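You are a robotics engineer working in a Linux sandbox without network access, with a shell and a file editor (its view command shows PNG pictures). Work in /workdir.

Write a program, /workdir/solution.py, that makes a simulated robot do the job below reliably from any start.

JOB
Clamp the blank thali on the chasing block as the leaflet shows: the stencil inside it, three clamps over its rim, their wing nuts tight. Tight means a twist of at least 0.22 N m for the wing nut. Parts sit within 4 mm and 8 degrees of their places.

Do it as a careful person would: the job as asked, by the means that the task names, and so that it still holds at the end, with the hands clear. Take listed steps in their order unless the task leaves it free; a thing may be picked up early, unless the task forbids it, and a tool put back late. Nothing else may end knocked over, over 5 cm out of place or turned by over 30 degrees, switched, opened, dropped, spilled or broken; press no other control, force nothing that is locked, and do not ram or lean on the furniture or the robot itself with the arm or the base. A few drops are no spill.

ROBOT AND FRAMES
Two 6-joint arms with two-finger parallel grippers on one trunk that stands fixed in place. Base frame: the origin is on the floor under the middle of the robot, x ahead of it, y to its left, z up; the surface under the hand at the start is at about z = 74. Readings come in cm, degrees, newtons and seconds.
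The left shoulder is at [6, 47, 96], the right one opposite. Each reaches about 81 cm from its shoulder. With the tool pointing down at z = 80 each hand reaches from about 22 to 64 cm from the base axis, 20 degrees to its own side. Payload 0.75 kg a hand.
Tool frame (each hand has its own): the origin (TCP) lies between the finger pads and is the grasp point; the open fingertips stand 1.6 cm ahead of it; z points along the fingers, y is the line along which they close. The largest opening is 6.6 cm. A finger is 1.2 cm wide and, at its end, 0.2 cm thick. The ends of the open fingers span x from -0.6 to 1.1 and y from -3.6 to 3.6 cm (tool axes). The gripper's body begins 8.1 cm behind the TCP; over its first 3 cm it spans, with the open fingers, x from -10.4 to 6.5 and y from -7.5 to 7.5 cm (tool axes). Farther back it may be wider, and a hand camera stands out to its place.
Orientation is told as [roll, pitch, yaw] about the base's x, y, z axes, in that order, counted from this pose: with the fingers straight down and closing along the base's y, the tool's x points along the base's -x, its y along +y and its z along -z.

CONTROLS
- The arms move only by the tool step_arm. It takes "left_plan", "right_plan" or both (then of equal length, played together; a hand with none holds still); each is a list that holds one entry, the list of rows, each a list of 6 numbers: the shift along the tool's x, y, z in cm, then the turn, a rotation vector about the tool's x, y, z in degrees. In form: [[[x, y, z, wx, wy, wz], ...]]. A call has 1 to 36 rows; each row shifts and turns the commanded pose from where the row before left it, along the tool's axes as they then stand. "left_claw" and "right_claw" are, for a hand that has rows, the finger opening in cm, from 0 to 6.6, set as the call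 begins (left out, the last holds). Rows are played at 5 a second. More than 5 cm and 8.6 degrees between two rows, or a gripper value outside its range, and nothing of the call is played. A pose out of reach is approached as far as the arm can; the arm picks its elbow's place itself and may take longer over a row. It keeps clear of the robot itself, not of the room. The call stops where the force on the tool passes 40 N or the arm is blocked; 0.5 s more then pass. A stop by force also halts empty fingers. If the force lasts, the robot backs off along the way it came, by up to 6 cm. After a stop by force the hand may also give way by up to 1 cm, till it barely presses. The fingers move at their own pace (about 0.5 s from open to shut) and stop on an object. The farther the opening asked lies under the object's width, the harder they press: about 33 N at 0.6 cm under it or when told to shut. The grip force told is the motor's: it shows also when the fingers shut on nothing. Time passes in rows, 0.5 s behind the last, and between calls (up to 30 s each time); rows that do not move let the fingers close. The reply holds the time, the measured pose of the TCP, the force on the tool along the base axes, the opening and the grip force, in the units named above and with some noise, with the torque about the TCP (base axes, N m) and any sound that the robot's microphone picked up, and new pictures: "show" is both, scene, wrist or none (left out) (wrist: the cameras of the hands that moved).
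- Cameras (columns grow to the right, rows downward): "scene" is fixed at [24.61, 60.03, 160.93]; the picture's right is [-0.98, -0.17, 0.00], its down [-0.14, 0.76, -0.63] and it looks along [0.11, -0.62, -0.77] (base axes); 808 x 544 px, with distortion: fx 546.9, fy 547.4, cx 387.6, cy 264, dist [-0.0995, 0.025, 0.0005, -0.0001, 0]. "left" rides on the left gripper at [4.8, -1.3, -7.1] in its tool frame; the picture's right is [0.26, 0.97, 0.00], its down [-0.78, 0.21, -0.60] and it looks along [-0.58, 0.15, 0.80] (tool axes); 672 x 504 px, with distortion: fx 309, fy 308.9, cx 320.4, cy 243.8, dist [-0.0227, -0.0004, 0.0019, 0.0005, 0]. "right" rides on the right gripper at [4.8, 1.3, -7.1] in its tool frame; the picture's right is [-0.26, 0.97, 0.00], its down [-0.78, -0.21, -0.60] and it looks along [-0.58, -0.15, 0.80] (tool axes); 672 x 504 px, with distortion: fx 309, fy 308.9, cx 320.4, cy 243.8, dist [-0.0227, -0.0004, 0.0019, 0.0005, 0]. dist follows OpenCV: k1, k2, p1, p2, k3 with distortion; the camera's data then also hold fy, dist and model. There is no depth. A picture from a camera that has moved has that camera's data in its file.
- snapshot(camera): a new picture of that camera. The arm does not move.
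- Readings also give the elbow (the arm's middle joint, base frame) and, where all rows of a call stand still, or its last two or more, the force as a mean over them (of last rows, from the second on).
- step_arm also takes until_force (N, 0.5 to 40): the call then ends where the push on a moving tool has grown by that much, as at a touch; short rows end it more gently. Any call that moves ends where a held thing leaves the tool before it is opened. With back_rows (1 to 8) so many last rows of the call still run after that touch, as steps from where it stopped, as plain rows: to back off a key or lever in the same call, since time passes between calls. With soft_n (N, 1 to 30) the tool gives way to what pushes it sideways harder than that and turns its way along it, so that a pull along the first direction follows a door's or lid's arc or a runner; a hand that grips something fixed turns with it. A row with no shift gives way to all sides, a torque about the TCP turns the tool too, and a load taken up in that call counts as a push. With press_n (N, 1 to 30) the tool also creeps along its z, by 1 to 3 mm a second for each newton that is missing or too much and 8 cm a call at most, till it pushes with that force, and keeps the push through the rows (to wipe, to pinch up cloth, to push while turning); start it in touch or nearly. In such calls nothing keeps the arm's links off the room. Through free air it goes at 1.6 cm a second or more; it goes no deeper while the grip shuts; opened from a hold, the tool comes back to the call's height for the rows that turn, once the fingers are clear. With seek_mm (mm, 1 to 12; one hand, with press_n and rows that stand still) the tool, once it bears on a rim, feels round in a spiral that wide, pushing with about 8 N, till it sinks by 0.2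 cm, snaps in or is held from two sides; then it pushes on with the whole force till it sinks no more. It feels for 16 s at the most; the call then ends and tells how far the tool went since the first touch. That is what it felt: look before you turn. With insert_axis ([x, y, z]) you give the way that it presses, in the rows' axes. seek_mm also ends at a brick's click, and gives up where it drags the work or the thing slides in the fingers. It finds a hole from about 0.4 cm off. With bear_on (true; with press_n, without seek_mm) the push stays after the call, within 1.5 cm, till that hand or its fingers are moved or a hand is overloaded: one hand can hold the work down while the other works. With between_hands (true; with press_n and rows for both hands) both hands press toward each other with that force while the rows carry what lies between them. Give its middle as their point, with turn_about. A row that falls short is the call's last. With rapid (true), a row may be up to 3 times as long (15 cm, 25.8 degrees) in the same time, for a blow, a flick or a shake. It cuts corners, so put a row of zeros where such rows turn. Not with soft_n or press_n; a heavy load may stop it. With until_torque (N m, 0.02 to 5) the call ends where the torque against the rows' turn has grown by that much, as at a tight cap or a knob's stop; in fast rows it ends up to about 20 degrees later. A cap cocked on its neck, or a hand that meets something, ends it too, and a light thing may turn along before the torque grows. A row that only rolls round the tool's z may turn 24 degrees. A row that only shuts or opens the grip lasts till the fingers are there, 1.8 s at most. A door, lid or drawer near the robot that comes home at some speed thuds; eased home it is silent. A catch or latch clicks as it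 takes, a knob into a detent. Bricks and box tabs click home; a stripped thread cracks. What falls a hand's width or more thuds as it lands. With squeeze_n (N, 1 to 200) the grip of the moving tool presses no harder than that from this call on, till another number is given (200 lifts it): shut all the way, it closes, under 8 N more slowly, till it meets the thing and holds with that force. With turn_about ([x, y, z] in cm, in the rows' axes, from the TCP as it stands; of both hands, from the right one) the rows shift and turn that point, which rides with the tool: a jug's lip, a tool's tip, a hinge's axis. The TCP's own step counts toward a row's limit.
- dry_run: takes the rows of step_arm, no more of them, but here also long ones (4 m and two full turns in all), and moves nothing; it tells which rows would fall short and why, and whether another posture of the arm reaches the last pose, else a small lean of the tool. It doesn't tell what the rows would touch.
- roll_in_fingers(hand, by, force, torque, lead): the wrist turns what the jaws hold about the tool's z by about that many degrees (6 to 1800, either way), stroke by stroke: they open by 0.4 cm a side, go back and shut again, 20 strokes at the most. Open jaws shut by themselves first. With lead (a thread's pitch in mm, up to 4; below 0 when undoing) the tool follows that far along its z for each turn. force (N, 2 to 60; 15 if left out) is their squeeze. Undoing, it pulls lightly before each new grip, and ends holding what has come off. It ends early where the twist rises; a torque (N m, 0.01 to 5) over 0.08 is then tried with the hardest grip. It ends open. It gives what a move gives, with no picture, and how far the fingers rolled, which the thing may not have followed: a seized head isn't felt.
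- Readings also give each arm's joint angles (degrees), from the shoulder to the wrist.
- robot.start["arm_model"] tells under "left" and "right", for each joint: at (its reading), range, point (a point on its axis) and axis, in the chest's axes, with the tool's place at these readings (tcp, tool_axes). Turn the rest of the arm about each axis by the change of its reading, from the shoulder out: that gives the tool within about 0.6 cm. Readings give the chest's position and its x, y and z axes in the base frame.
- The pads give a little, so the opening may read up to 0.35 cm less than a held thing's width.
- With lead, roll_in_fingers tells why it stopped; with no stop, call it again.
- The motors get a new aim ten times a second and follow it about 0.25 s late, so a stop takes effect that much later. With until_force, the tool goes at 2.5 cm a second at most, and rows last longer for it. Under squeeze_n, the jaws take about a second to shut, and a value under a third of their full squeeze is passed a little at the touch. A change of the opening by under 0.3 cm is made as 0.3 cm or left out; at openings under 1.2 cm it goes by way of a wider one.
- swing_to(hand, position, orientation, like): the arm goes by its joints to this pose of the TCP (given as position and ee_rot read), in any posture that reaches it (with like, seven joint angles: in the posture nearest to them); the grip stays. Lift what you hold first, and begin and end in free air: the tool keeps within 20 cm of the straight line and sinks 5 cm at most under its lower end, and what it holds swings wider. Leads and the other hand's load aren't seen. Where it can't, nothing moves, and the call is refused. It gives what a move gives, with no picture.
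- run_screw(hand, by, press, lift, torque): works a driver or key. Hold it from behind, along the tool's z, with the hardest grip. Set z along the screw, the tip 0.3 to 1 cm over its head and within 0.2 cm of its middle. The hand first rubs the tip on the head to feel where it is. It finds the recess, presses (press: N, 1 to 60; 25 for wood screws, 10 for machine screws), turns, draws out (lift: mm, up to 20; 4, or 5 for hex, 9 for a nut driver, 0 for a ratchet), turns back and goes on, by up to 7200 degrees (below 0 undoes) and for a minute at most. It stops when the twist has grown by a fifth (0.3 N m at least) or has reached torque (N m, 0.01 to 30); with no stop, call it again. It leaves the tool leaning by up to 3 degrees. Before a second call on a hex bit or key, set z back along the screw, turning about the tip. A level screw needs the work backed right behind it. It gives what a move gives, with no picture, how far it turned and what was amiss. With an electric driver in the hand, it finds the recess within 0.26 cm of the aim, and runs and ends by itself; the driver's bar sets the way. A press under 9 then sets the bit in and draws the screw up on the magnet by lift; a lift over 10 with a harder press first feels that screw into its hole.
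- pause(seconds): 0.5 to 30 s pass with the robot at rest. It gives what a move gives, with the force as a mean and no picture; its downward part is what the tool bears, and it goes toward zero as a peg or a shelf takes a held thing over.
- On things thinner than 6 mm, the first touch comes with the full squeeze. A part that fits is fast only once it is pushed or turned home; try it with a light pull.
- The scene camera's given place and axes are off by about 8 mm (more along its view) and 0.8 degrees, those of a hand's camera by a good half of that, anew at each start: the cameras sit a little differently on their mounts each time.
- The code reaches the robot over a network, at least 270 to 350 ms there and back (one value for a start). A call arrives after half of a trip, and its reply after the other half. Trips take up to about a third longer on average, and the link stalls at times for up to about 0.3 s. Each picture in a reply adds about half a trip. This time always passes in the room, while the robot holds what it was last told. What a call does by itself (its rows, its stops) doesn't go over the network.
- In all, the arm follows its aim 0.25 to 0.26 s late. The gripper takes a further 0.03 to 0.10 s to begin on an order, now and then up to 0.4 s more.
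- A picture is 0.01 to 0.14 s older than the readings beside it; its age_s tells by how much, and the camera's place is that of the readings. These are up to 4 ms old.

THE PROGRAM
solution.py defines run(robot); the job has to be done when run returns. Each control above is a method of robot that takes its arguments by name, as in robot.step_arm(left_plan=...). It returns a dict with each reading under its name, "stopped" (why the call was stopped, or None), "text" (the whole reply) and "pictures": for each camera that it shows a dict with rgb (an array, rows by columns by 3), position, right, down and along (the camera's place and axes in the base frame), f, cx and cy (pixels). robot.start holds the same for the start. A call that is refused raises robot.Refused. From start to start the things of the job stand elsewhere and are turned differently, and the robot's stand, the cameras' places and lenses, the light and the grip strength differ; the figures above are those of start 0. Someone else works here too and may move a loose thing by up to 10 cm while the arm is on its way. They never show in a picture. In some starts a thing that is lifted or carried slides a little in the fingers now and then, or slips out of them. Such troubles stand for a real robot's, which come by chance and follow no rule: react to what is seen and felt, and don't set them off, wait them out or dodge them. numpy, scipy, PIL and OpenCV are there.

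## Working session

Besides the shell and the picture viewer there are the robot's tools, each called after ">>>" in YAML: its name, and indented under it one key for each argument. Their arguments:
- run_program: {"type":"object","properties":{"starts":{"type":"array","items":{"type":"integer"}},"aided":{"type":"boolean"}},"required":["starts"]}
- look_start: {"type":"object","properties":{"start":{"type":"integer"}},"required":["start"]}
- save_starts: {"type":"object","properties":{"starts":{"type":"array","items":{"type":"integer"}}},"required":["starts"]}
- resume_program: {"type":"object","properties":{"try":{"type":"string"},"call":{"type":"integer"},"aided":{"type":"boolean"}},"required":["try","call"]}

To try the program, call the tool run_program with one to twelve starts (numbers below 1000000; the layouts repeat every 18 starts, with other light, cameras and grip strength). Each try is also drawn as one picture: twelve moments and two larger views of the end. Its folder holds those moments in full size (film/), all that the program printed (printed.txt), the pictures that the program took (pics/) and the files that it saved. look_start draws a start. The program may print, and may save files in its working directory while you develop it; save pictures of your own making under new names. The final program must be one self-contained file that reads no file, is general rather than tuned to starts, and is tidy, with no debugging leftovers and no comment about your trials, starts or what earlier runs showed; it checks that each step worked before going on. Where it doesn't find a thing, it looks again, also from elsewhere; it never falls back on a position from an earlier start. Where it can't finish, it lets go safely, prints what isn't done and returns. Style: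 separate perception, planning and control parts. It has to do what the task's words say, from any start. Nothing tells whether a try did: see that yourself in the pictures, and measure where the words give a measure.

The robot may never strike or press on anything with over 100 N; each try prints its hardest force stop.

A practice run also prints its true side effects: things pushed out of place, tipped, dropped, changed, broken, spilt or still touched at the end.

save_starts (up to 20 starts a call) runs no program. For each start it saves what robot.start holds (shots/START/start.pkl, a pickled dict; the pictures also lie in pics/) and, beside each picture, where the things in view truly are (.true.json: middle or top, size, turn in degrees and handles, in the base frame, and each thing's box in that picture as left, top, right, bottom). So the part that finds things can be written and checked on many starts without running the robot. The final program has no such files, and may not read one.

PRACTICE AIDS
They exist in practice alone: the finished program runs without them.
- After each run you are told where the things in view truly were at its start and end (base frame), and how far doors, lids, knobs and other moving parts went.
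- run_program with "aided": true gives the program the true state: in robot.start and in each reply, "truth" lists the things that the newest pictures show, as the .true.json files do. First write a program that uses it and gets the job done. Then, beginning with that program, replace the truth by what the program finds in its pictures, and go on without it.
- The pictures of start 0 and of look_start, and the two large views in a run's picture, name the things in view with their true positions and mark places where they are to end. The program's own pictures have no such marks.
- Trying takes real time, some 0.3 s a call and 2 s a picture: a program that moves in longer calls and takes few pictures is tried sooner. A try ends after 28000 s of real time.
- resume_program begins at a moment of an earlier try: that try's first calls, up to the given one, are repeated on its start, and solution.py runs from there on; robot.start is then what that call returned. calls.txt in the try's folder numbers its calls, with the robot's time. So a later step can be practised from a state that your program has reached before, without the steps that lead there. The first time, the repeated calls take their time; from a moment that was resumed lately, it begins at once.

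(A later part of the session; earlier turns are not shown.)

```bash
cd /workdir && cat src/g_tasks.py
```

```text
# ======================================================================================
# Planning: grasps, seats, and strokes that turn the block or a nut
# ======================================================================================

STANDOFF, HANDLE_GAP, HANDLE_REACH = 5., 3.2, 66.
FORK_GAP, FORK_PLAY, FORK_END, FORK_LIFT = 3., 55, 125, 2.5


def lean_of(tools):
    return 180 - tilt(tools)


def withdrawn(tools, distance):
    """Tool poses moved as nearly upward as they can without the fingers crossing what is between them."""
    across = tools[..., :3, 1]
    return frame(np.eye(3), distance * unit(UP - across * across[..., 2:])) @ tools


def pad_margin(points):
    """How far inside the pads' outline points lie, seen along the line on which the fingers close."""
    back = FINGER_TIP - points[..., 2]
    return np.minimum(back, .484 + .2 * back - np.abs(points[..., 0] - FINGER_MIDDLE))


def hooks(shape, grips, tools, openings):
    """Whether the open fingers would catch on the part as they come to these poses, or leave them."""
    points = finger_balls(openings, (0, .6, 1.2, 2)) * (1, 1, 1, 0)
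    return np.min([clearance([(shape, np.eye(4))], inv(tools @ grips) @ withdrawn(tools, distance), points)
                   for distance in (.6, 1.2, 1.8, 2.4)], 0) < -.1


@dataclass
class Grasps:
    """Candidates: the part's pose in the tool's frame, its width there, the opening, the share of it
    that the camera sees, and the cost."""
    grips: np.ndarray
    widths: np.ndarray
    openings: np.ndarray
    shown: np.ndarray
    costs: np.ndarray

    @classmethod
    def of(cls, load):
        return cls(load.pose, load.width, load.opening, load.shown, 0.)[None]

    def __getitem__(self, i):
        return Grasps(*(np.asarray(values)[i] for values in vars(self).values()))


def pinch_grasps(arm, part, pinch, things):
    """The grasps of one pinch that the arm can reach, raised as far as the ground demands."""
    pairs = apply(part.pose, np.array(pinch.pairs, float))
    across = pairs[:, 1] - pairs[:, 0]
    k, pitch, lean, flip, slide, depth, spare = grid(range(len(pairs)), np.arange(0, 360, 6), pinch.leans, (0, 180),
                                                     pinch.slides, pinch.depths, pinch.spares)
    tools = (frame(swing(np.eye(3)[1], across)[:, :3, :3], pairs.mean(1))[k] @ rot('y', pitch) @ rot('x', lean)
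             @ rot('z', flip) @ shift(slide - FINGER_MIDDLE, 0, depth - FINGER_TIP))
    costs = pinch.flaw + (lean / 24) ** 2 + .8 * (spare < 1) + (lean_of(tools) / 65) ** 2
    costs += strain(arm, tools) + strain(arm, withdrawn(tools, STANDOFF))
    keep = np.isfinite(costs) & (lean_of(tools) < 58)
    pairs, tools, costs, widths = pairs[k][keep], tools[keep], costs[keep], norm(across, axis=1)[k][keep]
    openings = np.minimum(OPEN, widths + spare[keep])
    tips = np.concatenate([finger_balls(gap, (0,)) for gap in (widths, openings)], 1)
    for _ in range(5):
        tools = shift(z=np.clip(.1 - clearance(things, tools, tips), 0, .25)) @ tools
    costs += ((.36 / np.clip(pad_margin(apply(inv(tools), pairs)), .07, .6)) ** 2 - .36).sum(-1)
    points = apply(inv(tools) @ part.pose, part.kind.shape.points)
    back = FINGER_TIP - points[..., 2]
    beyond = np.abs(points[..., 1]) - widths[:, None] / 2 - .1 * back
    swept = (beyond > .2) & (beyond < (openings - widths)[:, None] / 2 + finger_thickness(back) + .3)
    costs += crowding(-np.where(swept, pad_margin(points), -1).max(1), .3)
    shown = np.maximum(arm.share_shown(points[:, ::5], norm(across, axis=1).mean()), not part.kind.small)
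    grasps = Grasps(inv(tools) @ part.pose, widths, openings, shown, costs + (1 - shown) ** 2)[np.isfinite(costs)]
    tools = part.pose @ inv(grasps.grips)
    room = clearance(things, shift(z=.25) @ tools, hand_balls(arm.side, grasps.openings))
    grasps.costs += 2 * crowding(room - .08, .27) + 9 * hooks(part.kind.shape, grasps.grips, tools, grasps.openings)
    return grasps


def likeness_to(failures, poses):
    """A cost for poses that are like those of earlier, failed tries."""
    changes = [untwist(inv(failed) @ poses) for failed in failures if len(poses)]
    return sum(1.5 * np.maximum(1 - norm(x[:, :3], axis=1) / 4 - norm(x[:, 3:], axis=1) / 50, 0) for x in changes)


def grasps_of(arm, part, things, failures):
    """All grasps of a part; failures are tool poses in the part's frame."""
    found = [vars(pinch_grasps(arm, part, pinch, things)).values() for pinch in part.kind.pinches]
    grasps = Grasps(*map(np.concatenate, zip(*found)))
    grasps = grasps[np.isfinite(grasps.costs)]
    grasps.costs += likeness_to(failures, inv(grasps.grips))
    return grasps


@dataclass
class Transfer:
    """A part's way from where it lies to its seat, or to a handier rest if it has no seat yet."""
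    cost: float = np.inf
    arm: object = None
    part: Part = None
    grasp: Grasps = None
    target: np.ndarray = None
    stance: np.ndarray = None
    seated: bool = False
    stud: int = None


def cheapest_release(arm, part, grasps, targets, extras, stances, scene, height, steepest):
    """The best grasp and target. Each target is in the block's frame, with the block in its stance."""
    holds = inv(grasps.grips)
    i, j = np.nonzero(arccos(-holds[:, :3, 2] @ targets[:, 2, :3].T) < steepest)
    likely = np.argsort(grasps.costs[i] + extras[j])[:80000]
    i, j = i[likely], j[likely]
    tools = (stances @ targets)[j] @ holds[i]
    costs = grasps.costs[i] + extras[j] + strain(arm, shift(z=height) @ tools)
    costs += strain(arm, tools, inverse(arm.side, part.pose @ holds)[i], 1 / 400)

    def penalty(some):
        balls = hand_balls(arm.side, grasps.openings[i[some]])
        unmoved = scene.block @ targets[j[some]] @ holds[i[some]]
        room = np.minimum(clearance(scene.bounds() + scene.table(part), tools[some], balls),
                          clearance(scene.work(part), unmoved, balls))
        hooked = hooks(part.kind.shape, grasps.grips[i[some]], tools[some], grasps.openings[i[some]])
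        return 1.5 * crowding(np.where(hooked, 0, room - .05), .5)

    choice, cost = cheapest(costs, penalty)
    return (None, 0, cost) if choice is None else (grasps[i[choice]], j[choice], cost)


def stances_of(scene, turns, reach=0.):
    """Poses for the block: its present one, then its own place turned, and drawn aside where there is room."""
    turn, x, y = grid(turns, *([np.array([0, -.5, -1]) * reach, np.array([0, -.7, .7]) * reach] if reach else [0, 0]))
    stances = shift(x, y) @ scene.home @ rot('z', turn)
    things = [apply(scene.board, BOARD.points[BOARD.points[:, 2] > .5])] + [apply(p.pose, p.kind.shape.vertices) for p in scene.loose]
    room = norm(spot(stances)[:, None, :2] - np.concatenate(things)[:, :2], axis=-1).min(1)
    return np.r_[[scene.block], stances[(room > BLOCK_RADIUS + 1) | (np.hypot(x, y) == 0)]]


def way_length(start, stances):
    way = untwist(inv(start) @ stances)
    return np.abs(way[..., 5]) / 200 + norm(way[..., :2], axis=-1) / 15


def moving_cost(scene, stances):
    there = way_length(scene.block, stances)
    return .9 * (there > 1e-3) + there + way_length(scene.home, stances) / 2


def return_cost(scene, stances, stud):
    """How hard it is to bring the block home from these stances by the two other studs."""
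    way = np.array([scene.home @ twist(share * untwist(inv(scene.home) @ stances)) for share in np.linspace(0, 1, 5)])
    handles = spot(way[:, :, None] @ np.delete(STUDS, stud, 0))
    left, right = (np.maximum(norm((handles - place)[..., :2], axis=-1) - HANDLE_REACH, 0) for place in SHOULDER.values())
    return ((left ** 2 + right[..., ::-1] ** 2).min(-1)).max(0) / 8


def last_stance(arms, scene):
    """Where to leave the block, close to its own place, before two nuts leave it without handles."""
    stances = stances_of(scene, span(15, 5), 2.)
    costs = sum(fork_costs(arms, stances, stud).min((0, 2)) for stud in scene.free_studs(NUTS))
    costs += moving_cost(scene, stances) + 25 * way_length(scene.home, stances) ** 2
    costs[0] += np.inf if scene.astray else -1
    return stances[costs.argmin()]


def seat_choices(arms, scene, kind):
    """The studs, the block's stances and their costs for the next part. The first nut goes on the stud
    that is hardest to reach, while the other two can still serve as handles."""
    studs = np.array(scene.free_studs(kind))
    if kind is NUTS and len(studs) == 3:
        stud = max(studs, key=lambda k: min(norm(spot(scene.home @ STUDS[k]) - place) for place in SHOULDER.values()))
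        stances, costs = fork_choices(arms, scene, stud)
        costs = costs.min((0, 2))
        some = np.argsort(costs)[:16]
        return np.full(len(some), stud), stances[some], costs[some]
    stances = stances_of(scene, span(180, 15)) if kind is CLAMPS else np.array([scene.block])
    if kind is NUTS and len(studs) == 2:
        stances = np.array([last_stance(arms, scene)])
    i, j = grid(range(len(studs)), range(len(stances)))
    return studs[i], stances[j], moving_cost(scene, stances)[j]


def plan_mount(arm, part, grasps, scene, studs, stances, extras):
    """The best way to seat a part, on one of these studs with the block in the matching stance."""
    kind = part.kind
    eye = spot(inv(grasps.grips) @ arm.mount) - spot(inv(grasps.grips), (0, 0, 1))
    awkward = (lean_of(inv(grasps.grips)) / 60) ** 2 + (np.maximum(arccos(unit(eye)[:, 2]) - 45, 0) / 25) ** 2
    blind = (2.2 * (1 - grasps.shown)) ** 4
    grasps = replace(grasps, costs=grasps.costs + awkward + blind)[np.abs(grasps.grips[:, 1, 2]) < .5]
    k, seats = map(np.array, zip(*[(k, seat) for k, stud in enumerate(studs) for seat in kind.seats(stud)]))
    grasp, j, cost = cheapest_release(arm, part, grasps, seats, extras[k], stances[k], scene, kind.entry, 100)
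    return Transfer(cost, arm, part, grasp, seats[j], stances[k[j]], True, studs[k[j]])


def free_spot(arm, part, scene):
    """An empty patch of the felt where the arm has room to lean."""
    x, y = grid(span(11, 1), span(31, 1))
    places = apply(scene.board, np.c_[x, y, 0 * x])
    rack = Shape().solid(corners(*RACK, (0, RACK_HEIGHT)))
    things = scene.bounds() + scene.work() + scene.table(part)[2:] + [(rack, scene.board)]
    room = clearance(things, shift(*places.T), np.array([(0, 0, .5, part.kind.radius + 1.5)]))
    pegs = np.hypot(x + 10, np.maximum(14 - y, 0)) < 4
    reach = norm((places - SHOULDER[arm.side])[:, :2], axis=1)
    return places[np.argmin(3 * crowding(room + 9, 14) + 9 * pegs + ((reach - 46) / 14) ** 2 + (36 / places[:, 0]) ** 2)]


def plan_rest(arm, part, grasps, scene):
    """The best way to lay a part down so that it is easier to seat: upright, or else facing the shoulder."""
    kind, place = part.kind, free_spot(arm, part, scene)
    ups = unit(np.array([*kind.rests, part.pose[2, :3]]))
    k, wobble, turn = grid(range(len(ups)), span(kind.wobble, 8), np.arange(0, 360, 15))
    poses = rot('z', turn) @ swing(ups, UP)[k] @ rot('x', wobble * (k == 0))
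    poses = shift(*place) @ shift(z=.1 - apply(poses, kind.shape.vertices)[..., 2].min(1)) @ poses
    facing = np.abs(wrap(bearing(poses[:, :2, 2]) - bearing(SHOULDER[arm.side] - place)))
    extras = 3.5 + (wobble / 24) ** 2 + np.where(tilt(poses) < 50, 0, 1 + (tilt(poses) / 80) ** 4 + facing / 60)
    targets = inv(scene.block) @ poses
    grasp, j, cost = cheapest_release(arm, part, grasps, targets, extras, scene.block, scene, STANDOFF, 55)
    return Transfer(cost, arm, part, grasp, targets[j], scene.block)


def plan_transfer(arms, kind, scene, failures, rests):
    """The cheapest next move for any loose part of this kind, by either hand."""
    plans = [Transfer()]
    studs, stances, extras = seat_choices(arms, scene, kind)
    for part in [part for part in scene.loose if part.kind is kind]:
        for arm in arms:
            grasps = grasps_of(arm, part, scene.bounds() + scene.solids(part), failures)
            if len(grasps.costs):
                plans.append(plan_mount(arm, part, grasps, scene, studs, stances, extras - extras.min()))
                if plans[-1].cost > 3.5 + grasps.costs.min():
                    plans.append(plan_rest(arm, part, grasps, scene))
                    plans[-1].cost += rests
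    return min(plans, key=lambda plan: plan.cost)


def square_to(tools, wings):
    """The tools rolled the least way that lets the fingers straddle wings of this direction."""
    return tools @ rot('z', wrap(bearing(np.einsum('...ji,j->...i', tools[..., :3, :3], wings)), 180))


def rolled_to(arm, tool, angle):
    return tool @ rot('z', angle - inverse(arm.side, tool)[5])


def handle_holds(stud):
    """Ways to hold the block by a stud's top, as tool poses in the block's frame, and their costs."""
    heading, lean, flip = grid(np.arange(0, 360, 15), np.arange(0, 51, 8), (0, 180))
    tools = STUDS[stud] @ shift(z=STUD_TOP - .6) @ rot('z', heading) @ rot('y', lean) @ DOWN @ rot('z', flip)
    return tools @ shift(-FINGER_MIDDLE, 0, .5 - FINGER_TIP), (lean / 45) ** 2


def plan_stroke(arms, scene, goal, failures):
    """How far toward the goal both hands can carry the block in one go, and how they hold it (in its frame).
    The fingers close across the line between the two studs, so that the pads push rather than rub."""
    way = untwist(inv(scene.block) @ goal)
    shares = np.linspace(0, 1, int(abs(way[5]) / 5) + 2)[:25]
    blocks = scene.block @ twist(shares[:, None] * way)
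    gains = np.where((shares * abs(way[5]) > 14) | (shares == 1), .05 * abs(way[5]) * shares + (shares == 1), -np.inf)

    def options(arm, stud, other):
        holds, costs = handle_holds(stud)
        tools = blocks[:, None] @ holds
        rub = holds[:, :3, 1] @ unit(spot(STUDS[other]) - spot(STUDS[stud]))
        stretch = np.maximum(68 - inverse(arm.side, tools)[..., 2], 0) / 18
        room = clearance(scene.bounds() + scene.solids()[1:], tools[0], hand_balls(arm.side, HANDLE_GAP))
        costs = costs + 4 * rub ** 2 + crowding(room + .3, .5) + likeness_to(failures, holds)
        return holds, np.maximum.accumulate(costs + strain(arm, tools) + strain(arm, withdrawn(tools, STANDOFF)) + stretch ** 2)

    hands = [(options(arms[0], a, b), options(arms[1], b, a)) for a, b in permutations(scene.free_studs(NUTS), 2)]
    totals = np.array([left[1].min(1) + right[1].min(1) - gains for left, right in hands]).ravel()
    for way in np.argsort(totals)[:np.isfinite(totals).sum()]:
        ((holds, costs), (others, other_costs)), n = hands[way // len(shares)], way % len(shares)
        pairs = [(*cheapest(other_costs[n] + costs[n, i], lambda some: crowding(clearance(
            [(HAND, holds[i])], others[some], hand_balls(arms[1].side, OPEN)) - 1, 3)), i) for i in np.argsort(costs[n])[:8]]
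        j, total, i = min(pairs, key=lambda pair: pair[1])
        if total < totals[way] + gains[n] + 2:
            return blocks[n], [holds[i], others[j]]
    raise Trouble('the hands cannot move the block')


FORK_LEANS, FORK_HEADINGS = grid(np.arange(0, 25, 2), np.arange(0, 360, 20))
FORK_ATTITUDES = rot('z', FORK_HEADINGS) @ rot('y', FORK_LEANS) @ DOWN


def fork_tools(nut, attitude):
    """The tool's pose with the fingers on both sides of the wings of a nut in this pose."""
    return frame(np.eye(3), spot(nut) + 1.45 * UP) @ attitude @ shift(z=.5 - FINGER_TIP)


def fork_costs(arms, stances, stud):
    """The cost of running a nut down, for each arm, stance of the block and attitude of the tool."""
    tools = fork_tools((stances @ STUDS[stud] @ shift(z=CLAMP_TOP))[:, None], FORK_ATTITUDES)
    costs = []
    for arm in arms:
        unrolled = forward(arm.side, inverse(arm.side, tools) * (1, 1, 1, 1, 1, 0))
        costs.append(strain(arm, unrolled) + strain(arm, shift(z=STANDOFF) @ unrolled))
    return np.array(costs) + (FORK_LEANS / 9) ** 2


def fork_choices(arms, scene, stud):
    """The stances in which this stud's nut may be run down, and the costs with the block's moves counted in."""
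    if any(nut.stud != stud for nut in scene.on_block(NUTS)):
        return np.array([scene.block]), fork_costs(arms, np.array([scene.block]), stud)
    stances = stances_of(scene, span(108, 12), 4.)
    return stances, fork_costs(arms, stances, stud) + (moving_cost(scene, stances) + return_cost(scene, stances, stud))[:, None]


def plan_fork(arms, scene, nut):
    """Which hand runs a nut down, the block's stance for that, and the tool's attitude."""
    stances, costs = fork_choices(arms, scene, nut.stud)
    costs[:, 1:] += 1.5

    def hemmed(index):
        hand, i, k = np.unravel_index(index, costs.shape)
        tool = fork_tools(stances[i] @ STUDS[nut.stud] @ shift(z=CLAMP_TOP), FORK_ATTITUDES[k])
        sweep = rolled_to(arms[hand], tool, span(FORK_END, 25))
        things = scene.bounds() + [(p.kind.shape, stances[i] @ p.pose) for p in scene.mounted if p is not nut]
        return crowding(clearance(things, sweep, hand_balls(arms[hand].side, FORK_GAP)[8:]).min() + .2, .6)

    choice, _ = cheapest(costs.ravel(), lambda some: np.array([hemmed(index) for index in some]), 10)
    if choice is None:
        raise Trouble('no hand can turn that nut')
    hand, i, k = np.unravel_index(choice, costs.shape)
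    return arms[hand], stances[i], FORK_ATTITUDES[k]
```

```bash
cd /workdir && cat src/i_job.py
```

```text
# ======================================================================================
# The job
# ======================================================================================

SURVEY = ((30, 38), (50, 38), (50, 20), (30, 20), (28, 2), (46, 2))
PARKING = {side: shift(29, np.sign(place[1]) * 41, 102) @ DOWN for side, place in SHOULDER.items()}
STEPS, PATIENCE = 70, 12
HOVER, TIGHT = .8, .6
WIGGLES = (0, 0, 4, -4, 8, -8, 0)


def note(*words):
    pass


class Eyes:
    """Moves the hands about in free air, and keeps the scene up to date with their cameras."""

    def __init__(self, rig):
        self.rig, self.arms, self.calibration = rig, list(rig.arms.values()), rig.calibration
        self.scene = Scene(rig.calibration)

    def travel(self, arm, goal, alone=True, **options):
        other = self.arms[arm is self.arms[0]]
        if alone:
            self.park(other)
        balls = hand_balls(arm.side, OPEN)
        if arm.load:
            balls = np.r_[balls, np.pad(apply(arm.load.pose, arm.load.kind.shape.vertices[::2]), ((0, 0), (0, 1)), constant_values=.3)]
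        path = route(arm.side, arm.joints, inverse(arm.side, goal), self.scene.hazards() + [(HAND, other.tool)], balls)
        stop = self.rig.follow({arm: paced(arm.side, path, 2.2 if arm.load else 3.5)}, **options)
        if stop:
            raise Trouble(f'stopped on the way: {stop}')

    def park(self, arm):
        if norm(spot(arm.tool) - spot(PARKING[arm.side])) > 4:
            self.travel(arm, PARKING[arm.side], alone=False)

    def look(self, arm, target, distance, slant=0., earlier=()):
        eyes = [spot(view.pose) for view in earlier]
        goal = viewpoint(arm, self.scene.hazards(), np.array(target, float), distance, slant, eyes)
        self.travel(arm, goal, claws=None if arm.load else {arm: OPEN}, look=True)
        return self.rig.view(arm)

    def survey(self, arm):
        outward = np.sign(SHOULDER[arm.side][1])
        return (self.look(arm, (x, y * outward, TABLE_HEIGHT + 1), 32) for x, y in SURVEY)

    def nearest_arm(self, place):
        return min(self.arms, key=lambda arm: norm(place - SHOULDER[arm.side]) + .3 * norm(place - spot(arm.tool)))

    def calibrate(self):
        """Learn the cameras' mounts and the joints' errors, and find the block and the board."""
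        shots = []
        for arm in self.arms:
            self.park(arm)
        for arm in self.arms[::-1]:
            pictures = [self.rig.robot.start['pictures'][arm.side]]
            for _ in self.survey(arm):
                pictures.append(arm.picture)
                shots.append((arm, arm.picture, arm.readings, arm.gap))
            self.calibration.mount[arm.side], quality = camera_mount(pictures, self.calibration.mount[arm.side])
            arm.cast = colour_cast([View(picture, None) for picture in pictures[1:]])
            if self.scene.home is None:
                found = block_in(self.rig.view(arm), shift(46, 0, TABLE_HEIGHT + BOARD_HEIGHT), 22)
                self.calibration.block_moved(found.pose, 10, 30)
                self.scene.home = found.pose
            views = []
            for distance, slant in ((34, 10), (28, 30), (24, 30), (28, 40), (24, 30)):
                views.append(self.look(arm, spot(self.scene.block, (0, 0, 4)), distance, slant, views))
                shots.append((arm, arm.picture, arm.readings, arm.gap))
                self.sight_block(arm, views[-1], search=len(views) < 3)
        views = [arm.view_of(*shot) for arm, *shot in shots]
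        self.scene.board, self.scene.home = find_board(views, self.scene.block).pose, self.scene.block
        return views

    def sight_block(self, arm, view, search=False):
        """The block's pose as this view shows it. The sighting also refines the calibration."""
        block, hiding = self.scene.block, arm.carried
        found = work_in(view, self.scene, block, hiding)
        if search and found.quality < .72:
            pose = block_in(view, block, 12).pose
            found = best([found, work_in(view, self.scene, pose @ rot('z', -120 * round(yaw(inv(block) @ pose) / 120)), hiding)])
        note('block', found.quality, found.count, untwist(inv(block) @ found.pose))
        if found.quality > .5 and found.count > 40:
            self.calibration.update(arm.side, arm.readings, inv(view.pose) @ found.pose, found.information)
        return found

    def find_block(self, arm):
        views = []
        for _ in range(4):
            views.append(self.look(arm, spot(self.scene.block, (0, 0, 4)), 26, 25, views))
            if self.sight_block(arm, views[-1], search=True).quality > .6:
                return
        raise Trouble('the block is not where it was')

    def inspect(self, kind, place):
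        """Look closely at a place; a part of this kind that lies there joins the loose ones."""
        arm, views = self.nearest_arm(place), []
        for slant in (0, 35, 35, 25, 45, 15):
            views.append(self.look(arm, place, 16 if kind.small else 24, slant, views))
            if len(views) >= 3:
                found = (small_part_in if kind.small else disc_in)(views, kind, place, self.scene.solids())
                note('inspect', kind.name, place, found.quality, spot(found.pose), tilt(found.pose))
                if not .3 < found.quality < .58:
                    break
        if found.quality > .48:
            self.scene.enter(kind, grounded(kind.shape, found.pose, self.scene.solids()), self.scene.block)

    def take_stock(self, views):
        for kind in KINDS:
            for place in self.scene.candidates(views, kind)[:self.scene.missing(kind) + 3]:
                known = any(p.kind is kind and norm((p.middle - place)[:2]) < 2.6 for p in self.scene.loose)
                if self.scene.missing(kind) and not known:
                    self.inspect(kind, place)

    def restock(self, kind):
        views = []
        for arm in self.arms[::1 if kind in (THALIS, NUTS) else -1]:
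            if self.scene.missing(kind):
                views += self.survey(arm)
                self.take_stock(views)


class Job:
    """The leaflet's steps, each checked, with recovery from whatever goes wrong on the way."""

    def __init__(self, robot):
        self.rig = Rig(robot)
        self.eyes = Eyes(self.rig)
        self.arms, self.scene = self.eyes.arms, self.eyes.scene
        self.failures, self.rests, self.setbacks = [], 0, 0

    def work(self):
        """Take the steps in their order; after trouble, get clear and go on from the state that is found."""
        shaken = False
        for _ in range(STEPS):
            try:
                if shaken:
                    self.recover()
                shaken = False
                if not self.step():
                    return
            except Trouble as trouble:
                note('TROUBLE', trouble)
                shaken, self.setbacks = True, self.setbacks + 1
                self.get_clear()
                if self.setbacks == PATIENCE:
                    return

    def finish(self):
        """Set down whatever is still held, and take both hands away."""
        for arm in self.arms:
            with suppress(Trouble):
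                if arm.load:
                    self.put_down(arm, arm.load.origin)
        with suppress(Trouble):
            if self.scene.astray:
                self.move_block(self.scene.home)
        self.get_clear()
        for arm in self.arms:
            with suppress(Trouble):
                self.eyes.park(arm)

    def undone(self):
        scene = self.scene
        left = [f'{len(scene.free_studs(kind))} {kind.name} not in place' for kind in KINDS if scene.free_studs(kind)]
        left += ['1 wing nut not tight' for nut in scene.on_block(NUTS) if not nut.tight]
        return left + ['the block not back in its place'] * bool(scene.astray)

    def step(self):
        scene = self.scene
        slack = [nut for nut in scene.on_block(NUTS) if not nut.tight]
        due = [kind for kind in KINDS if scene.free_studs(kind)]
        if scene.board is None:
            self.eyes.take_stock(self.eyes.calibrate())
        elif slack:
            self.tighten(slack[0])
        elif due:
            self.advance(due[0])
        else:
            return False
        return True

    def get_clear(self):
        """Lift the hands off the work; an empty one opens first."""
        for arm in self.arms:
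            with suppress(Trouble):
                if arm.load and arm.gap < .08:
                    arm.load = None
                if not arm.load:
                    self.rig.hold([arm], 3, claws={arm: arm.gap + 1.3})
                rise = np.clip(self.scene.block[2, 3] + 15 - spot(arm.tool)[2], 0, STANDOFF)
                if rise > 0:
                    self.rig.line(arm, withdrawn(arm.tool, rise))

    def recover(self):
        """Put back what a hand still holds, and see where the block is now."""
        for arm in self.arms:
            if arm.load:
                self.put_down(arm, arm.load.origin)
        if self.scene.board is not None:
            self.eyes.find_block(self.eyes.nearest_arm(spot(self.scene.block)))

    # ---- moving the block ----

    def move_block(self, stance):
        """Bring the block to a stance; tell whether it had to be moved."""
        for strokes in range(6):
            left = untwist(inv(self.scene.block) @ stance)
            if abs(left[5]) < 5 + strokes and norm(left[:2]) < 1 + .3 * strokes:
                return strokes > 0
            self.stroke(stance)
        raise Trouble('the block does not move')

    def stroke(self, stance):
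        """Hold two studs and carry the block toward a stance, as far as the arms get in one go."""
        start = self.scene.block
        goal, holds = plan_stroke(self.arms, self.scene, stance, self.failures)
        self.failures += holds
        note('STROKE', untwist(inv(start) @ goal), untwist(inv(start) @ stance), [lean_of(h).round() for h in holds])
        for arm, hold in zip(self.arms, holds):
            self.eyes.travel(arm, withdrawn(start @ hold, STANDOFF), alone=arm is self.arms[0], claws={arm: HANDLE_GAP}, look=True)
            self.eyes.sight_block(arm, self.rig.view(arm))
            self.descend(arm, self.scene.block @ hold, 2.)
            note('handle', spot(arm.tool) - spot(self.scene.block @ hold))
        self.rig.hold(self.arms, 6, claws=dict.fromkeys(self.arms, 0))
        note('gaps', [arm.gap for arm in self.arms])
        start = block = aimed = self.scene.block
        holds = [inv(start) @ arm.tool for arm in self.arms]
        for _ in range(3 if min(arm.gap for arm in self.arms) > .4 else 0):
            way = untwist(inv(block) @ goal) * (1, 1, 0, 0, 0, 1)
            rows = max(abs(way[5]) / 3, norm(way[:2]) / .6)
            if rows < 1:
                break
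            way *= 1 if block is start else min(1, 4 / rows)
            blocks = aimed @ twist(np.linspace(0, 1, int(rows) + 3)[1:, None] * way)
            stop = self.rig.follow({arm: inverse(arm.side, blocks @ hold) for arm, hold in zip(self.arms, holds)}, free=False)
            aimed, block = blocks[-1], held_block(start, holds, [arm.tool for arm in self.arms])
            note('turned', stop, untwist(inv(goal) @ block), *[self.rig.robot.last[a.side + '_ft_force'] for a in self.arms])
            if stop:
                break
        self.rig.relax(self.arms)
        self.rig.hold(self.arms, 3, claws=dict.fromkeys(self.arms, HANDLE_GAP))
        self.rig.follow({arm: straight(arm.side, arm.tool, withdrawn(arm.tool, STANDOFF), 5) for arm in self.arms})
        self.rig.calibration.block_moved(block, 1, 5)
        self.eyes.find_block(self.arms[1])
        if abs(yaw(inv(goal) @ self.scene.block)) < 8:
            del self.failures[-2:]
        for part in self.scene.loose:
            if norm((part.middle - spot(start))[:2]) < BLOCK_RADIUS:
                part.pose = self.scene.block @ inv(start) @ part.pose
        note('stroke', untwist(inv(goal) @ self.scene.block), untwist(inv(self.scene.home) @ self.scene.block))

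    def descend(self, arm, tool, free):
        """Come down on a pose from above, correcting the way while still so far off."""
        self.rig.line(arm, withdrawn(tool, free), 1.2)
        self.rig.settle(arm, withdrawn(tool, free), .15, .3, 3)
        self.rig.line(arm, tool, .6, free=False)
        self.rig.nudge(arm, tool)

    # ---- moving a part ----

    def advance(self, kind):
        """One try at getting a further part of this kind onto its seat."""
        self.eyes.restock(kind)
        plan = plan_transfer(self.arms, kind, self.scene, self.failures, 2 * self.rests)
        if plan.arm is None:
            self.scene.loose = [part for part in self.scene.loose if part.kind is not kind]
            raise Trouble(f'no {kind.name} within reach')
        note('PLAN', kind.name, plan.arm.side, plan.cost, 'seated', plan.seated, 'move', untwist(inv(self.scene.block) @ plan.stance)[[0, 1, 5]], 'at', plan.part.middle, tilt(plan.part.pose),
             'width', plan.grasp.widths, 'shown', plan.grasp.shown, 'leans', lean_of(plan.part.pose @ inv(plan.grasp.grips)), lean_of(plan.target @ inv(plan.grasp.grips)))
        if self.move_block(plan.stance):
            return
        self.pick(plan.arm, plan.part, plan.grasp)
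        if plan.seated:
            self.mount(plan.arm, plan.stud)
        else:
            self.lay_down(plan.arm)
            self.failures.pop()

    def pick(self, arm, part, grasp):
        kind, tool = part.kind, part.pose @ inv(grasp.grips)
        self.failures.append(inv(grasp.grips))
        self.eyes.travel(arm, withdrawn(tool, STANDOFF), claws={arm: grasp.openings}, look=True)
        self.scene.loose.remove(part)
        seen = best(fit([self.rig.view(arm)], kind.shape, part.pose, reaches, ((.3, .3, .08), (1, 1, 2)), self.scene.solids(),
                        shift(*part.middle)) for reaches in ((12, 8, 5, 3, 2), (5, 3, 2)))
        change = spot(seen.pose @ inv(part.pose) @ tool) - spot(tool)
        note('pre', seen.quality, seen.count, change)
        if seen.quality < .4 or norm(change) > .8:
            self.failures.pop()
            raise Trouble(f'the {kind.name} is no longer there')
        tool = shift(*change) @ tool
        self.descend(arm, shift(z=-.2) @ tool, 1.7)
        miss = spot(inv(arm.tool) @ tool)
        note('down', spot(arm.tool) - spot(tool))
        self.rig.hold([arm], 4, claws={arm: 0})
        note('gap', arm.gap, grasp.widths)
        load = Load(kind, shift(miss[0], 0, miss[2]) @ grasp.grips, grasp.widths, grasp.openings, grasp.shown, arm.tool)
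        if not load.fills(arm.gap):
            self.rig.hold([arm], 3, claws={arm: grasp.openings})
            raise Trouble(f'the fingers miss the {kind.name}')
        arm.load = load
        self.rig.line(arm, shift(z=STANDOFF + 1) @ arm.tool, 1.2, look=True)
        self.check_grip(arm)

    def check_grip(self, arm):
        """Feel that the part is still there and, if it shows, measure how it lies in the fingers."""
        load = arm.load
        if not load.fills(arm.gap):
            raise Trouble(f'the {load.kind.name} has slipped')
        if load.shown > .3:
            seen = held_part_in(self.rig.view(arm), load.kind, arm.tool, load.pose)
            note('grip', seen.quality, seen.count, arm.gap, untwist(inv(arm.tool @ PADS) @ seen.pose @ inv(load.pose) @ PADS))
            if seen.quality < .4:
                raise Trouble(f'the {load.kind.name} is not well in the fingers')
            load.pose = inv(arm.tool) @ seen.pose

    def carry(self, arm, pose):
        self.eyes.travel(arm, pose @ inv(arm.load.pose), look=True)

    def aim(self, arm, seat):
        """From one picture: the tool's pose that puts the part on its seat, and how far off the part is now."""
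        load = arm.load
        self.check_grip(arm)
        self.eyes.sight_block(arm, self.rig.view(arm))
        block = work_in(self.rig.view(arm), self.scene, self.scene.block, arm.carried,
                        ((.15, .15, .08), (.2, .2, 1)), self.scene.block @ seat)
        if block.quality < .33 and block.count > 40:
            raise Trouble('the block is not where it was')
        held, seat = arm.tool @ load.pose, (block.pose if block.quality > .45 else self.scene.block) @ seat
        if load.kind in (THALIS, NUTS):
            seat = seat @ rot('z', yaw(inv(seat) @ held))
        note('aim', block.quality, block.count, spot(inv(self.scene.block) @ block.pose), untwist(inv(seat) @ held))
        return seat @ inv(load.pose), untwist(inv(seat) @ held)

    def mount(self, arm, stud):
        load, kind = arm.load, arm.load.kind
        plan = plan_mount(arm, Part(kind, arm.tool @ load.pose), Grasps.of(load), self.scene, [stud], self.scene.block[None], np.zeros(1))
        note('mount', plan.cost, plan.stud)
        if plan.cost > 9 + 2 * self.rests:
            return self.lay_down(arm)
        self.carry(arm, self.scene.block @ shift(z=kind.entry) @ plan.target)
        goal, off = self.aim(arm, plan.target)
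        for attempt in range(6):
            self.rig.line(arm, shift(z=kind.contact + HOVER + .4) @ goal, .8)
            for _ in range(3):
                self.rig.settle(arm, shift(z=kind.contact + HOVER) @ goal, .12, .25, 4)
                goal, off = self.aim(arm, plan.target)
                if norm(off[:2]) < .2 and norm(off[3:]) < 2.5:
                    break
            if self.lower(arm, goal) < (kind.drop if attempt > 1 else .4) or not kind.small:
                break
            goal, off = self.aim(arm, plan.target)
        else:
            raise Trouble(f'the {kind.name} does not go onto its seat')
        turn = yaw(inv(self.scene.block @ plan.target) @ arm.tool @ load.pose) if kind is NUTS else 0
        self.release(arm)
        self.check_seat(arm, kind, plan.target @ rot('z', turn))

    def lower(self, arm, goal):
        """Go down in short steps, making up for the arm's drift; where a small part does not follow,
        wiggle it and feel sideways. Tell how high it stays."""
        load, small = arm.load, arm.load.kind.small
        seat = spot(goal @ load.pose)
        height, stalls, bias = spot(arm.tool @ load.pose)[2] - seat[2], 0, np.zeros(3)
        while height > .15 and stalls < (len(WIGGLES) if small else 3) and load.fills(arm.gap):
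            aside = spot(rot('z', 137 * stalls), (.08 * max(stalls - 2, 0) ** .5, 0, 0))
            step = (.3 if height > load.kind.contact else .45) + .1 * min(stalls, 4)
            place = aside + bias + max(height - step, -.1) * UP
            self.rig.line(arm, shift(*place) @ turn_about(seat, UP, small * WIGGLES[stalls]) @ goal, .3, free=False)
            miss = spot(arm.tool @ load.pose) - seat
            note('lower', stalls, miss, bias[:2], arm.gap)
            if miss[2] > load.kind.contact - .2 or not small:
                bias = np.clip(bias + .7 * (aside - miss) * (1, 1, 0), -.35, .35)
            height, stalls = min(height, miss[2]), 0 if miss[2] < height - .1 else stalls + 1
        return height

    def release(self, arm):
        self.rig.hold([arm], 3, claws={arm: arm.load.opening})
        arm.load = None
        self.rig.line(arm, withdrawn(arm.tool, STANDOFF + 1), 1.2)

    def lay_down(self, arm):
        load = arm.load
        plan = plan_rest(arm, Part(load.kind, arm.tool @ load.pose), Grasps.of(load), self.scene)
        self.rests += 1
        note('REST', plan.cost)
        if plan.grasp is None:
            return self.put_down(arm, load.origin)
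        pose = self.scene.block @ plan.target
        self.carry(arm, shift(z=STANDOFF) @ pose)
        self.check_grip(arm)
        self.put_down(arm, pose @ inv(load.pose))

    def put_down(self, arm, tool):
        """Set the load down with the tool at about this pose, and see how it has come to lie."""
        kind = arm.load.kind
        if norm(spot(arm.tool) - spot(tool)) > STANDOFF + 2:
            self.eyes.travel(arm, shift(z=STANDOFF) @ tool)
        self.rig.line(arm, tool, .8, free=False)
        place = spot(arm.tool @ arm.load.pose, kind.shape.middle)
        self.release(arm)
        self.eyes.inspect(kind, place)

    def check_seat(self, arm, kind, seat):
        """Look at a part that was let go on its seat; it counts as mounted only if it sits right."""
        views, others = [], self.scene.work()
        for slant in (25, 40):
            views.append(self.eyes.look(arm, spot(self.scene.block @ seat, kind.shape.middle), 17 if kind.small else 25, slant, views))
        block = fit(views, together(others), self.scene.block, (10, 6, 4, 3), (.4, .5), [(kind.shape, self.scene.block @ seat)]).pose
        block = fit(views, BLOCK, block, (4, 3, 2), (.2, .5), others[1:] + [(kind.shape, block @ seat)]).pose
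        turns = span(80, 20) if kind is NUTS else (-8, 0, 8)
        seen = best(fit(views, kind.shape, block @ seat @ rot('z', turn), (10, 6, 4, 3, 2), (.4, 8), others) for turn in turns)
        note('SEAT', kind.name, seen.quality, untwist(inv(block @ seat) @ seen.pose))
        if seen.quality < .45 or not self.scene.enter(kind, seen.pose, block):
            raise Trouble(f'the {kind.name} does not sit on its seat')
        self.failures, self.rests, self.setbacks = [], 0, 0

    # ---- tightening ----

    def tighten(self, nut):
        """Straddle the wings with the fingers and turn the nut by half turns; when it gets stiff, wring it."""
        arm, stance, attitude = plan_fork(self.arms, self.scene, nut)
        note('FORK', arm.side, untwist(inv(self.scene.block) @ stance)[[0, 1, 5]], lean_of(attitude))
        if self.move_block(stance):
            return
        self.eyes.travel(arm, shift(z=STANDOFF) @ self.fork_pose(arm, nut, attitude), claws={arm: FORK_GAP}, look=True)
        self.eyes.sight_block(arm, self.rig.view(arm))
        stiff = False
        for k in range(40):
            tool = self.fork_pose(arm, nut, attitude)
            self.rig.settle(arm, rolled_to(arm, shift(z=FORK_LIFT) @ tool, arm.joints[5]), .5, .4, 3)
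            self.wind_to(arm, tool, look=True)
            off = self.sight_nut(arm, nut)
            if off is None:
                self.scene.mounted.remove(nut)
                self.eyes.find_block(arm)
                return self.check_seat(arm, NUTS, nut.pose)
            tool = self.fork_pose(arm, nut, attitude)
            if abs(inverse(arm.side, tool)[5] - arm.joints[5]) > 5:
                self.wind_to(arm, tool)
            self.rig.settle(arm, shift(z=FORK_LIFT - .4) @ tool, .3, .7, 3)
            self.rig.line(arm, tool, .7, free=False)
            if spot(arm.tool)[2] > spot(tool)[2] + .7:
                note('blocked', spot(arm.tool) - spot(tool))
            elif k and nut.down and (stiff or abs(off) > 45):
                nut.tight, stiff = self.wring(arm, nut, tool), False
            else:
                self.rig.nudge(arm, tool)
                stiff = self.spin(arm, nut)
            if nut.tight:
                self.rig.line(arm, shift(z=STANDOFF) @ arm.tool)
                return
        raise Trouble('the nut does not get tight')

    def fork_pose(self, arm, nut, attitude):
        """The tool's pose for the start of a stroke: square to the wings, with the wrist wound back."""
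        pose = self.scene.block @ nut.pose
        tool = square_to(fork_tools(pose, attitude), pose[:3, 0])
        return rolled_to(arm, tool, wrap(inverse(arm.side, tool)[5] + 60, 180) - 60)

    def wind_to(self, arm, tool, **options):
        self.rig.roll(arm, inverse(arm.side, tool)[5] - arm.joints[5], 22, **options)

    def sight_nut(self, arm, nut):
        """Renew a mounted nut's pose; tell how far it is turned from the last one, or None if it does not show."""
        block = self.scene.block
        seen = nut_in(self.rig.view(arm), block @ nut.pose, self.scene.work(nut))
        pose, off = inv(block) @ seen.pose, wrap(yaw(inv(block @ nut.pose) @ seen.pose), 180)
        note('nut', seen.quality, off, spot(inv(STUDS[nut.stud]) @ pose), tilt(pose))
        if seen.quality < .4 or tilt(pose) > 12 or norm((spot(pose) - spot(STUDS[nut.stud]))[:2]) > .8:
            return None
        nut.pose = shift(*spot(pose)) @ rot('z', yaw(pose))
        return off

    def spin(self, arm, nut):
        """Push the wings round with the open fingers; tell whether the nut resisted."""
        start = arm.joints[5]
        stop = self.rig.roll(arm, FORK_END - start, 7 if nut.down else 12, until_torque=.25)
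        note('fork', spot(arm.tool) - spot(self.scene.block @ nut.pose), start, arm.joints[5], arm.twisting, str(stop)[:20])
        nut.pose = nut.pose @ rot('z', min(start + FORK_PLAY - arm.joints[5], 0))
        self.rig.roll(arm, max(start - arm.joints[5], -35), 15)
        return bool(stop)

    def wring(self, arm, nut, tool):
        """Pinch the nut's body, next to the wings, and twist it about the stud; tell whether it got tight."""
        self.rig.line(arm, shift(z=-.55) @ tool @ rot('z', 20), free=False)
        self.rig.hold([arm], 3, claws={arm: 0})
        self.rig.relax([arm])
        axis, start, turned = shift(*spot(self.scene.block @ nut.pose)), forward(arm.side, arm.aim + arm.offsets), 0
        while 1.4 < arm.gap < 2.4 and arm.twisting < TIGHT and turned < 80:
            turned += 4 if arm.twisting < .25 else 2
            tool = axis @ rot('z', -turned) @ inv(axis) @ start
            if np.isinf(strain(arm, tool)) or self.rig.command({arm: inverse(arm.side, np.array([tool, tool])) - arm.offsets}):
                break
            note('wring', turned, arm.joints[5], arm.gap, arm.twisting)
        tight = arm.twisting >= TIGHT and arm.gap > 1.4
        self.rig.relax([arm])
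        self.rig.hold([arm], 2, claws={arm: FORK_GAP})
        return tight


def run(robot):
    job = Job(robot)
    job.work()
    job.finish()
    undone = job.undone()
    print('Not done: ' + '; '.join(undone) if undone else 'The thali is clamped, with all three wing nuts tight.')
```

```bash
cd /workdir && cat src/h_control.py; cat dev/t30.py; cat dev/t21.py
```

```text
# ======================================================================================
# Control
# ======================================================================================

class Friction:
    """How far each joint rests from its command: a bias less a half width in its direction of travel."""

    def __init__(self):
        self.state = np.array([[0, .2], [.5, 1.], [.1, .4], [0, .2], [0, .3], [0, .3]])
        self.doubt = np.tile(np.diag([.4, .25]) ** 2, (6, 1, 1))

    def lag(self, direction):
        return self.state[:, 0] - direction * self.state[:, 1]

    def learn(self, lag, direction, travel):
        self.doubt += np.diag([.06 ** 2 + min(travel / 60, .4) ** 2, .03 ** 2])
        for j in np.flatnonzero(direction):
            h = np.array([1, -direction[j]])
            gain = self.doubt[j] @ h / (h @ self.doubt[j] @ h + .16 ** 2)
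            self.state[j] += gain * np.clip(lag[j] - h @ self.state[j], -1, 1)
            self.doubt[j] -= np.outer(gain, h @ self.doubt[j])
        self.state[:, 1] = np.clip(self.state[:, 1], .03, 2)


class Arm:
    """One arm's readings and command. Paths and poses are true ones, with the joint errors taken out."""
    LEAST_STEP = np.array([.04, .04, .06, .1, .1, .3])

    def __init__(self, side, reply, calibration):
        self.side, self.calibration, self.friction = side, calibration, Friction()
        self.read(reply)
        self.aim, self.lens, self.cast, self.load = self.readings, self.picture, 0., None
        calibration.mount[side] = inv(self.tool) @ picture_pose(self.picture)

    def read(self, reply):
        turn = Rotation.from_euler('xyz', reply[self.side + '_ee_rot'], degrees=True).as_matrix()
        self.readings = inverse(self.side, frame(turn @ DOWN[:3, :3], reply[self.side + '_position']))
        self.gap = reply[self.side + '_finger_gap']
        self.torque = np.array(reply[self.side + '_torque'])
        self.picture = (reply.get('pictures') or {}).get(self.side)

    @property
    def offsets(self):
        return self.calibration.offsets(self.side)

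    @property
    def mount(self):
        return self.calibration.camera_on_tool(self.side)

    @property
    def joints(self):
        return self.readings + self.offsets

    @property
    def tool(self):
        return forward(self.side, self.joints)

    @property
    def carried(self):
        """The load, if there is one, as a list of (shape, pose) things."""
        return [(self.load.kind.shape, self.tool @ self.load.pose)] if self.load else []

    def view_of(self, picture, readings, gap):
        view = View(picture, self.calibration.camera(self.side, readings), self.cast)
        view.hidden = view.silhouette(finger_shape(gap), view.pose @ inv(self.calibration.mount[self.side]), 4)
        return view

    def share_shown(self, points, gap):
        """The share of some points in the tool's frame that the camera sees past the fingers."""
        view = self.view_of(self.lens, self.readings, gap)
        return view.cells(view.pixels(apply(inv(self.mount), points)))[2].mean(-1)

    @property
    def twisting(self):
        """The torque against a clockwise roll of the tool."""
        return -self.torque @ self.tool[:3, 2]

    def aims(self, path):
        """Commands that make the joints follow the path in spite of friction, and their last directions."""
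        at, aim, direction, aims = self.readings, self.aim, np.zeros(6), []
        for goal in path - self.offsets:
            moving = np.abs(goal - at) > self.LEAST_STEP
            direction = np.where(moving, np.sign(goal - at), direction)
            at = np.where(moving, goal, at)
            aim = np.where(moving, goal - self.friction.lag(direction), aim)
            aims.append(aim)
        return np.array(aims), direction

    def rows(self, aims):
        poses = forward(self.side, np.r_[[self.aim], aims])
        return untwist(inv(poses[:-1]) @ poses[1:]).round(5)


def row_load(rows):
    """Each row's size as a share of the largest one allowed."""
    roll_only = (rows[:, :5] == 0).all(1)
    return np.maximum(norm(rows[:, :3], axis=1) / 4.8, norm(rows[:, 3:], axis=1) / np.where(roll_only, 23, 8.3))


class Rig:
    """Both arms, moved through step_arm."""

    def __init__(self, robot):
        self.robot, self.calibration = robot, Calibration()
        self.arms = {side: Arm(side, robot.start, self.calibration) for side in SIDES}

    def command(self, aims, claws=None, look=False, **options):
        """Play joint commands ({arm: rows of angles}); tell why the robot stopped short, if it did."""
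        loads = np.max([row_load(arm.rows(a)) for arm, a in aims.items()], 0)
        marks = np.concatenate([k + np.linspace(0, 1, int(load * 1.05) + 2)[1:] if load > 1 else [k + 1]
                                for k, load in enumerate(loads)] + [[len(loads)]] * look)
        aims = {arm: np.stack([np.interp(marks, np.arange(len(a) + 1), joint) for joint in np.r_[[arm.aim], a].T], 1)
                for arm, a in aims.items()}
        options.update({arm.side + '_claw': float(np.clip(gap, 0, OPEN)) for arm, gap in (claws or {}).items()})
        for start in range(0, len(marks), 36):
            part = {arm: a[start:start + 36] for arm, a in aims.items()}
            plans = {arm.side + '_plan': [arm.rows(a).tolist()] for arm, a in part.items()}
            show = 'wrist' if look and start + 36 >= len(marks) else 'none'
            try:
                reply = self.robot.step_arm(show=show, **plans, **options)
            except self.robot.Refused as refusal:
                raise Trouble(f'move refused: {refusal}')
            stop = reply['stopped'] or next((line for line in reply['text'].splitlines() if 'out of reach' in line), None)
            for arm in self.arms.values():
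                arm.read(reply)
            for arm, a in part.items():
                arm.aim = arm.readings if stop else a[-1]
            if stop:
                return stop
        return None

    def follow(self, paths, free=True, **options):
        """Move along joint paths ({arm: path}). Moves in free air teach the friction model."""
        plans = {arm: arm.aims(path) for arm, path in paths.items()}
        before = {arm: arm.readings for arm in paths}
        stop = self.command({arm: aims for arm, (aims, _) in plans.items()}, **options)
        if free and not stop:
            for arm, (_, direction) in plans.items():
                arm.friction.learn(arm.readings - arm.aim, direction, norm((arm.readings - before[arm])[:5]))
        return stop

    def line(self, arm, goal, speed=1., **options):
        x = untwist(inv(arm.tool) @ goal)
        n = int(max(norm(x[:3]) / speed, norm(x[3:]) / 5)) + 1
        path = straight(arm.side, arm.tool, goal, n)
        if path[:, 2].min() < min(25, arm.joints[2] - 1) or np.abs(np.diff(np.r_[[arm.joints], path], axis=0)).max() > 40:
            raise Trouble('the arm cannot go straight there')
        return self.follow({arm: path}, **options)

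    def settle(self, arm, goal, within=.08, height=.15, tries=7):
        """Correct the tool's pose in free air till it is close enough."""
        for _ in range(tries):
            miss = spot(goal) - spot(arm.tool)
            if norm(miss[:2]) < within and abs(miss[2]) < height and norm(untwist(inv(arm.tool) @ goal)[3:]) < 1.2:
                return
            if self.line(arm, goal):
                return

    def nudge(self, arm, goal):
        """Correct what is left of an error where the fingers may be in touch, without pressing deeper."""
        miss = spot(goal) - spot(arm.tool)
        if norm(miss) > .12:
            self.line(arm, shift(*np.clip(.7 * miss, -.2, .2)) @ goal, free=False)

    def roll(self, arm, degrees, pace, **options):
        """Turn the last joint alone, by so many degrees a row."""
        steps = np.linspace(0, degrees, int(abs(degrees) / pace) + 2)[1:]
        return self.command({arm: arm.aim + np.outer(steps, np.eye(6)[5])}, **options)

    def relax(self, arms):
        """Take the strain out of arms that have been pushing, so that they stay put when they let go."""
        aims = {arm: np.linspace(arm.aim, arm.readings - arm.friction.lag(0), 4)[1:] for arm in arms}
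        return self.command(aims)

    def hold(self, arms, rows=1, **options):
        return self.command({arm: np.tile(arm.aim, (rows, 1)) for arm in arms}, **options)

    def view(self, arm):
        """The arm's newest picture, taken now if its last move brought none."""
        if arm.picture is None:
            self.hold([arm], look=True)
        return arm.view_of(arm.picture, arm.readings, arm.gap)
from t25 import *
r=Run('026_start5');j=r.at(114);t=time.time()
V=[r.view(n,state=114) for n in (112,113,114)]
f=disc_in(V,STENCILS,np.array([58,-21.5,76.08]),j.scene.solids());print(f.quality,spot(f.pose,STENCIL.middle),tilt(f.pose),time.time()-t)
ims=[draw(v,[(STENCIL,f.pose)],.8) for v in V]
r=Run('026_start7');j=r.at(92,k=9);L=j.arms[1].load;a=r.at(93,state=92,k=9).arms[1];t=time.time()
v=a.view_of(a.picture,a.readings,a.gap);f=held_part_in(v,STENCILS,a.tool,L.pose);print(f.quality,untwist(inv(a.tool@L.pose)@f.pose),time.time()-t)
for n in (333,384,412):
    j=r.at(n,k=9);sc=j.scene;part=[p for p in sc.loose if p.kind is CLAMPS][0];arm=j.arms[1];t=time.time()
    G=grasps_of(arm,part,sc.bounds()+sc.solids(part),[]);st,sn,ex=seat_choices(j.arms,sc,CLAMPS)
    for w in np.unique(G.widths.round(1)):
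        g=G[G.widths.round(1)==w];m=plan_mount(arm,part,g,sc,st,sn,ex-ex.min());q=plan_rest(arm,part,g,sc)
        print(n,w,len(g.costs),g.costs.min().round(1),'mount',round(m.cost,1),m.grasp and (round(lean_of(part.pose@inv(m.grasp.grips))),round(lean_of(m.target@inv(m.grasp.grips)))),'rest',round(q.cost,1),round(tilt(q.target)))
    print(time.time()-t,part.pose[:3,2],part.middle)
show(ims,3)
from t15 import *
import t15
def mk(sc,arms):
    import ld
    j=ld.Run('024_start0').at(268);out=[]
    for a in j.arms:a.calibration=sc.calibration;a.readings=inverse(a.side,PARKING[a.side])
    return j.arms
def go(sc,arms,stance):
    cal=sc.calibration;o=''
    for k in range(6):
        left=untwist(inv(sc.block)@stance)
        if abs(left[5])<5 and norm(left[:2])<1:break
        try:g,h=plan_stroke(arms,sc,stance)
        except Trouble:o+='X';g=stance
        else:o+=f'~{max(map(lean_of,h)):.0f}'
        cal.block_moved(g,0,0)
    d=spot(sc.block)-spot(sc.home)
    return o and f' {o}({d[0]:.0f},{d[1]:.0f},{yaw(inv(sc.home)@sc.block):.0f})'
if __name__=='__main__':
  ns=sorted({r[0][-2:] for r in res})[int(sys.argv[1])::2]
  for n in ns:
    sc,arms,run=scene(n);arms=mk(sc,arms);cal=sc.calibration
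    out=n+f' {spot(sc.block)[:2].round()} {wrap(yaw(sc.block),120):.0f}';t0=time.time()
    for kind in KINDS:
        out+=' |' if kind.small else ''
        rests=0
        while sc.free_studs(kind):
            p=plan_transfer(arms,kind,sc,[],rests)
            if p.arm is None:
                out+=' NONE';q=[q for q in sc.loose if q.kind is kind][0];sc.loose.remove(q);st=sc.free_studs(kind)[0];sc.mounted.append(Part(kind,kind.seats(st)[0],st));continue
            m=go(sc,arms,p.stance);out+=m
            if len(out)>450:break
            if m:continue
            if kind.small:out+=f" {p.arm.side[0]}{p.cost:.1f}/{lean_of(sc.block@p.target@inv(p.grasp.grips)):.0f}"
            if not p.seated:
                out+='R';p.part.pose=sc.block@p.target;rests+=2
                continue
            rests=0;sc.loose.remove(p.part);sc.mounted.append(Part(kind,p.target,p.stud))
            while kind is NUTS:
                try:a,st,att=plan_fork(arms,sc,sc.mounted[-1])
                except Trouble:out+='[XX]';break
                m=go(sc,arms,st);out+=m
                if not m:out+=f'[{a.side[0]}{lean_of(att):.0f}]';break
    print(out,round(time.time()-t0),flush=True)
```

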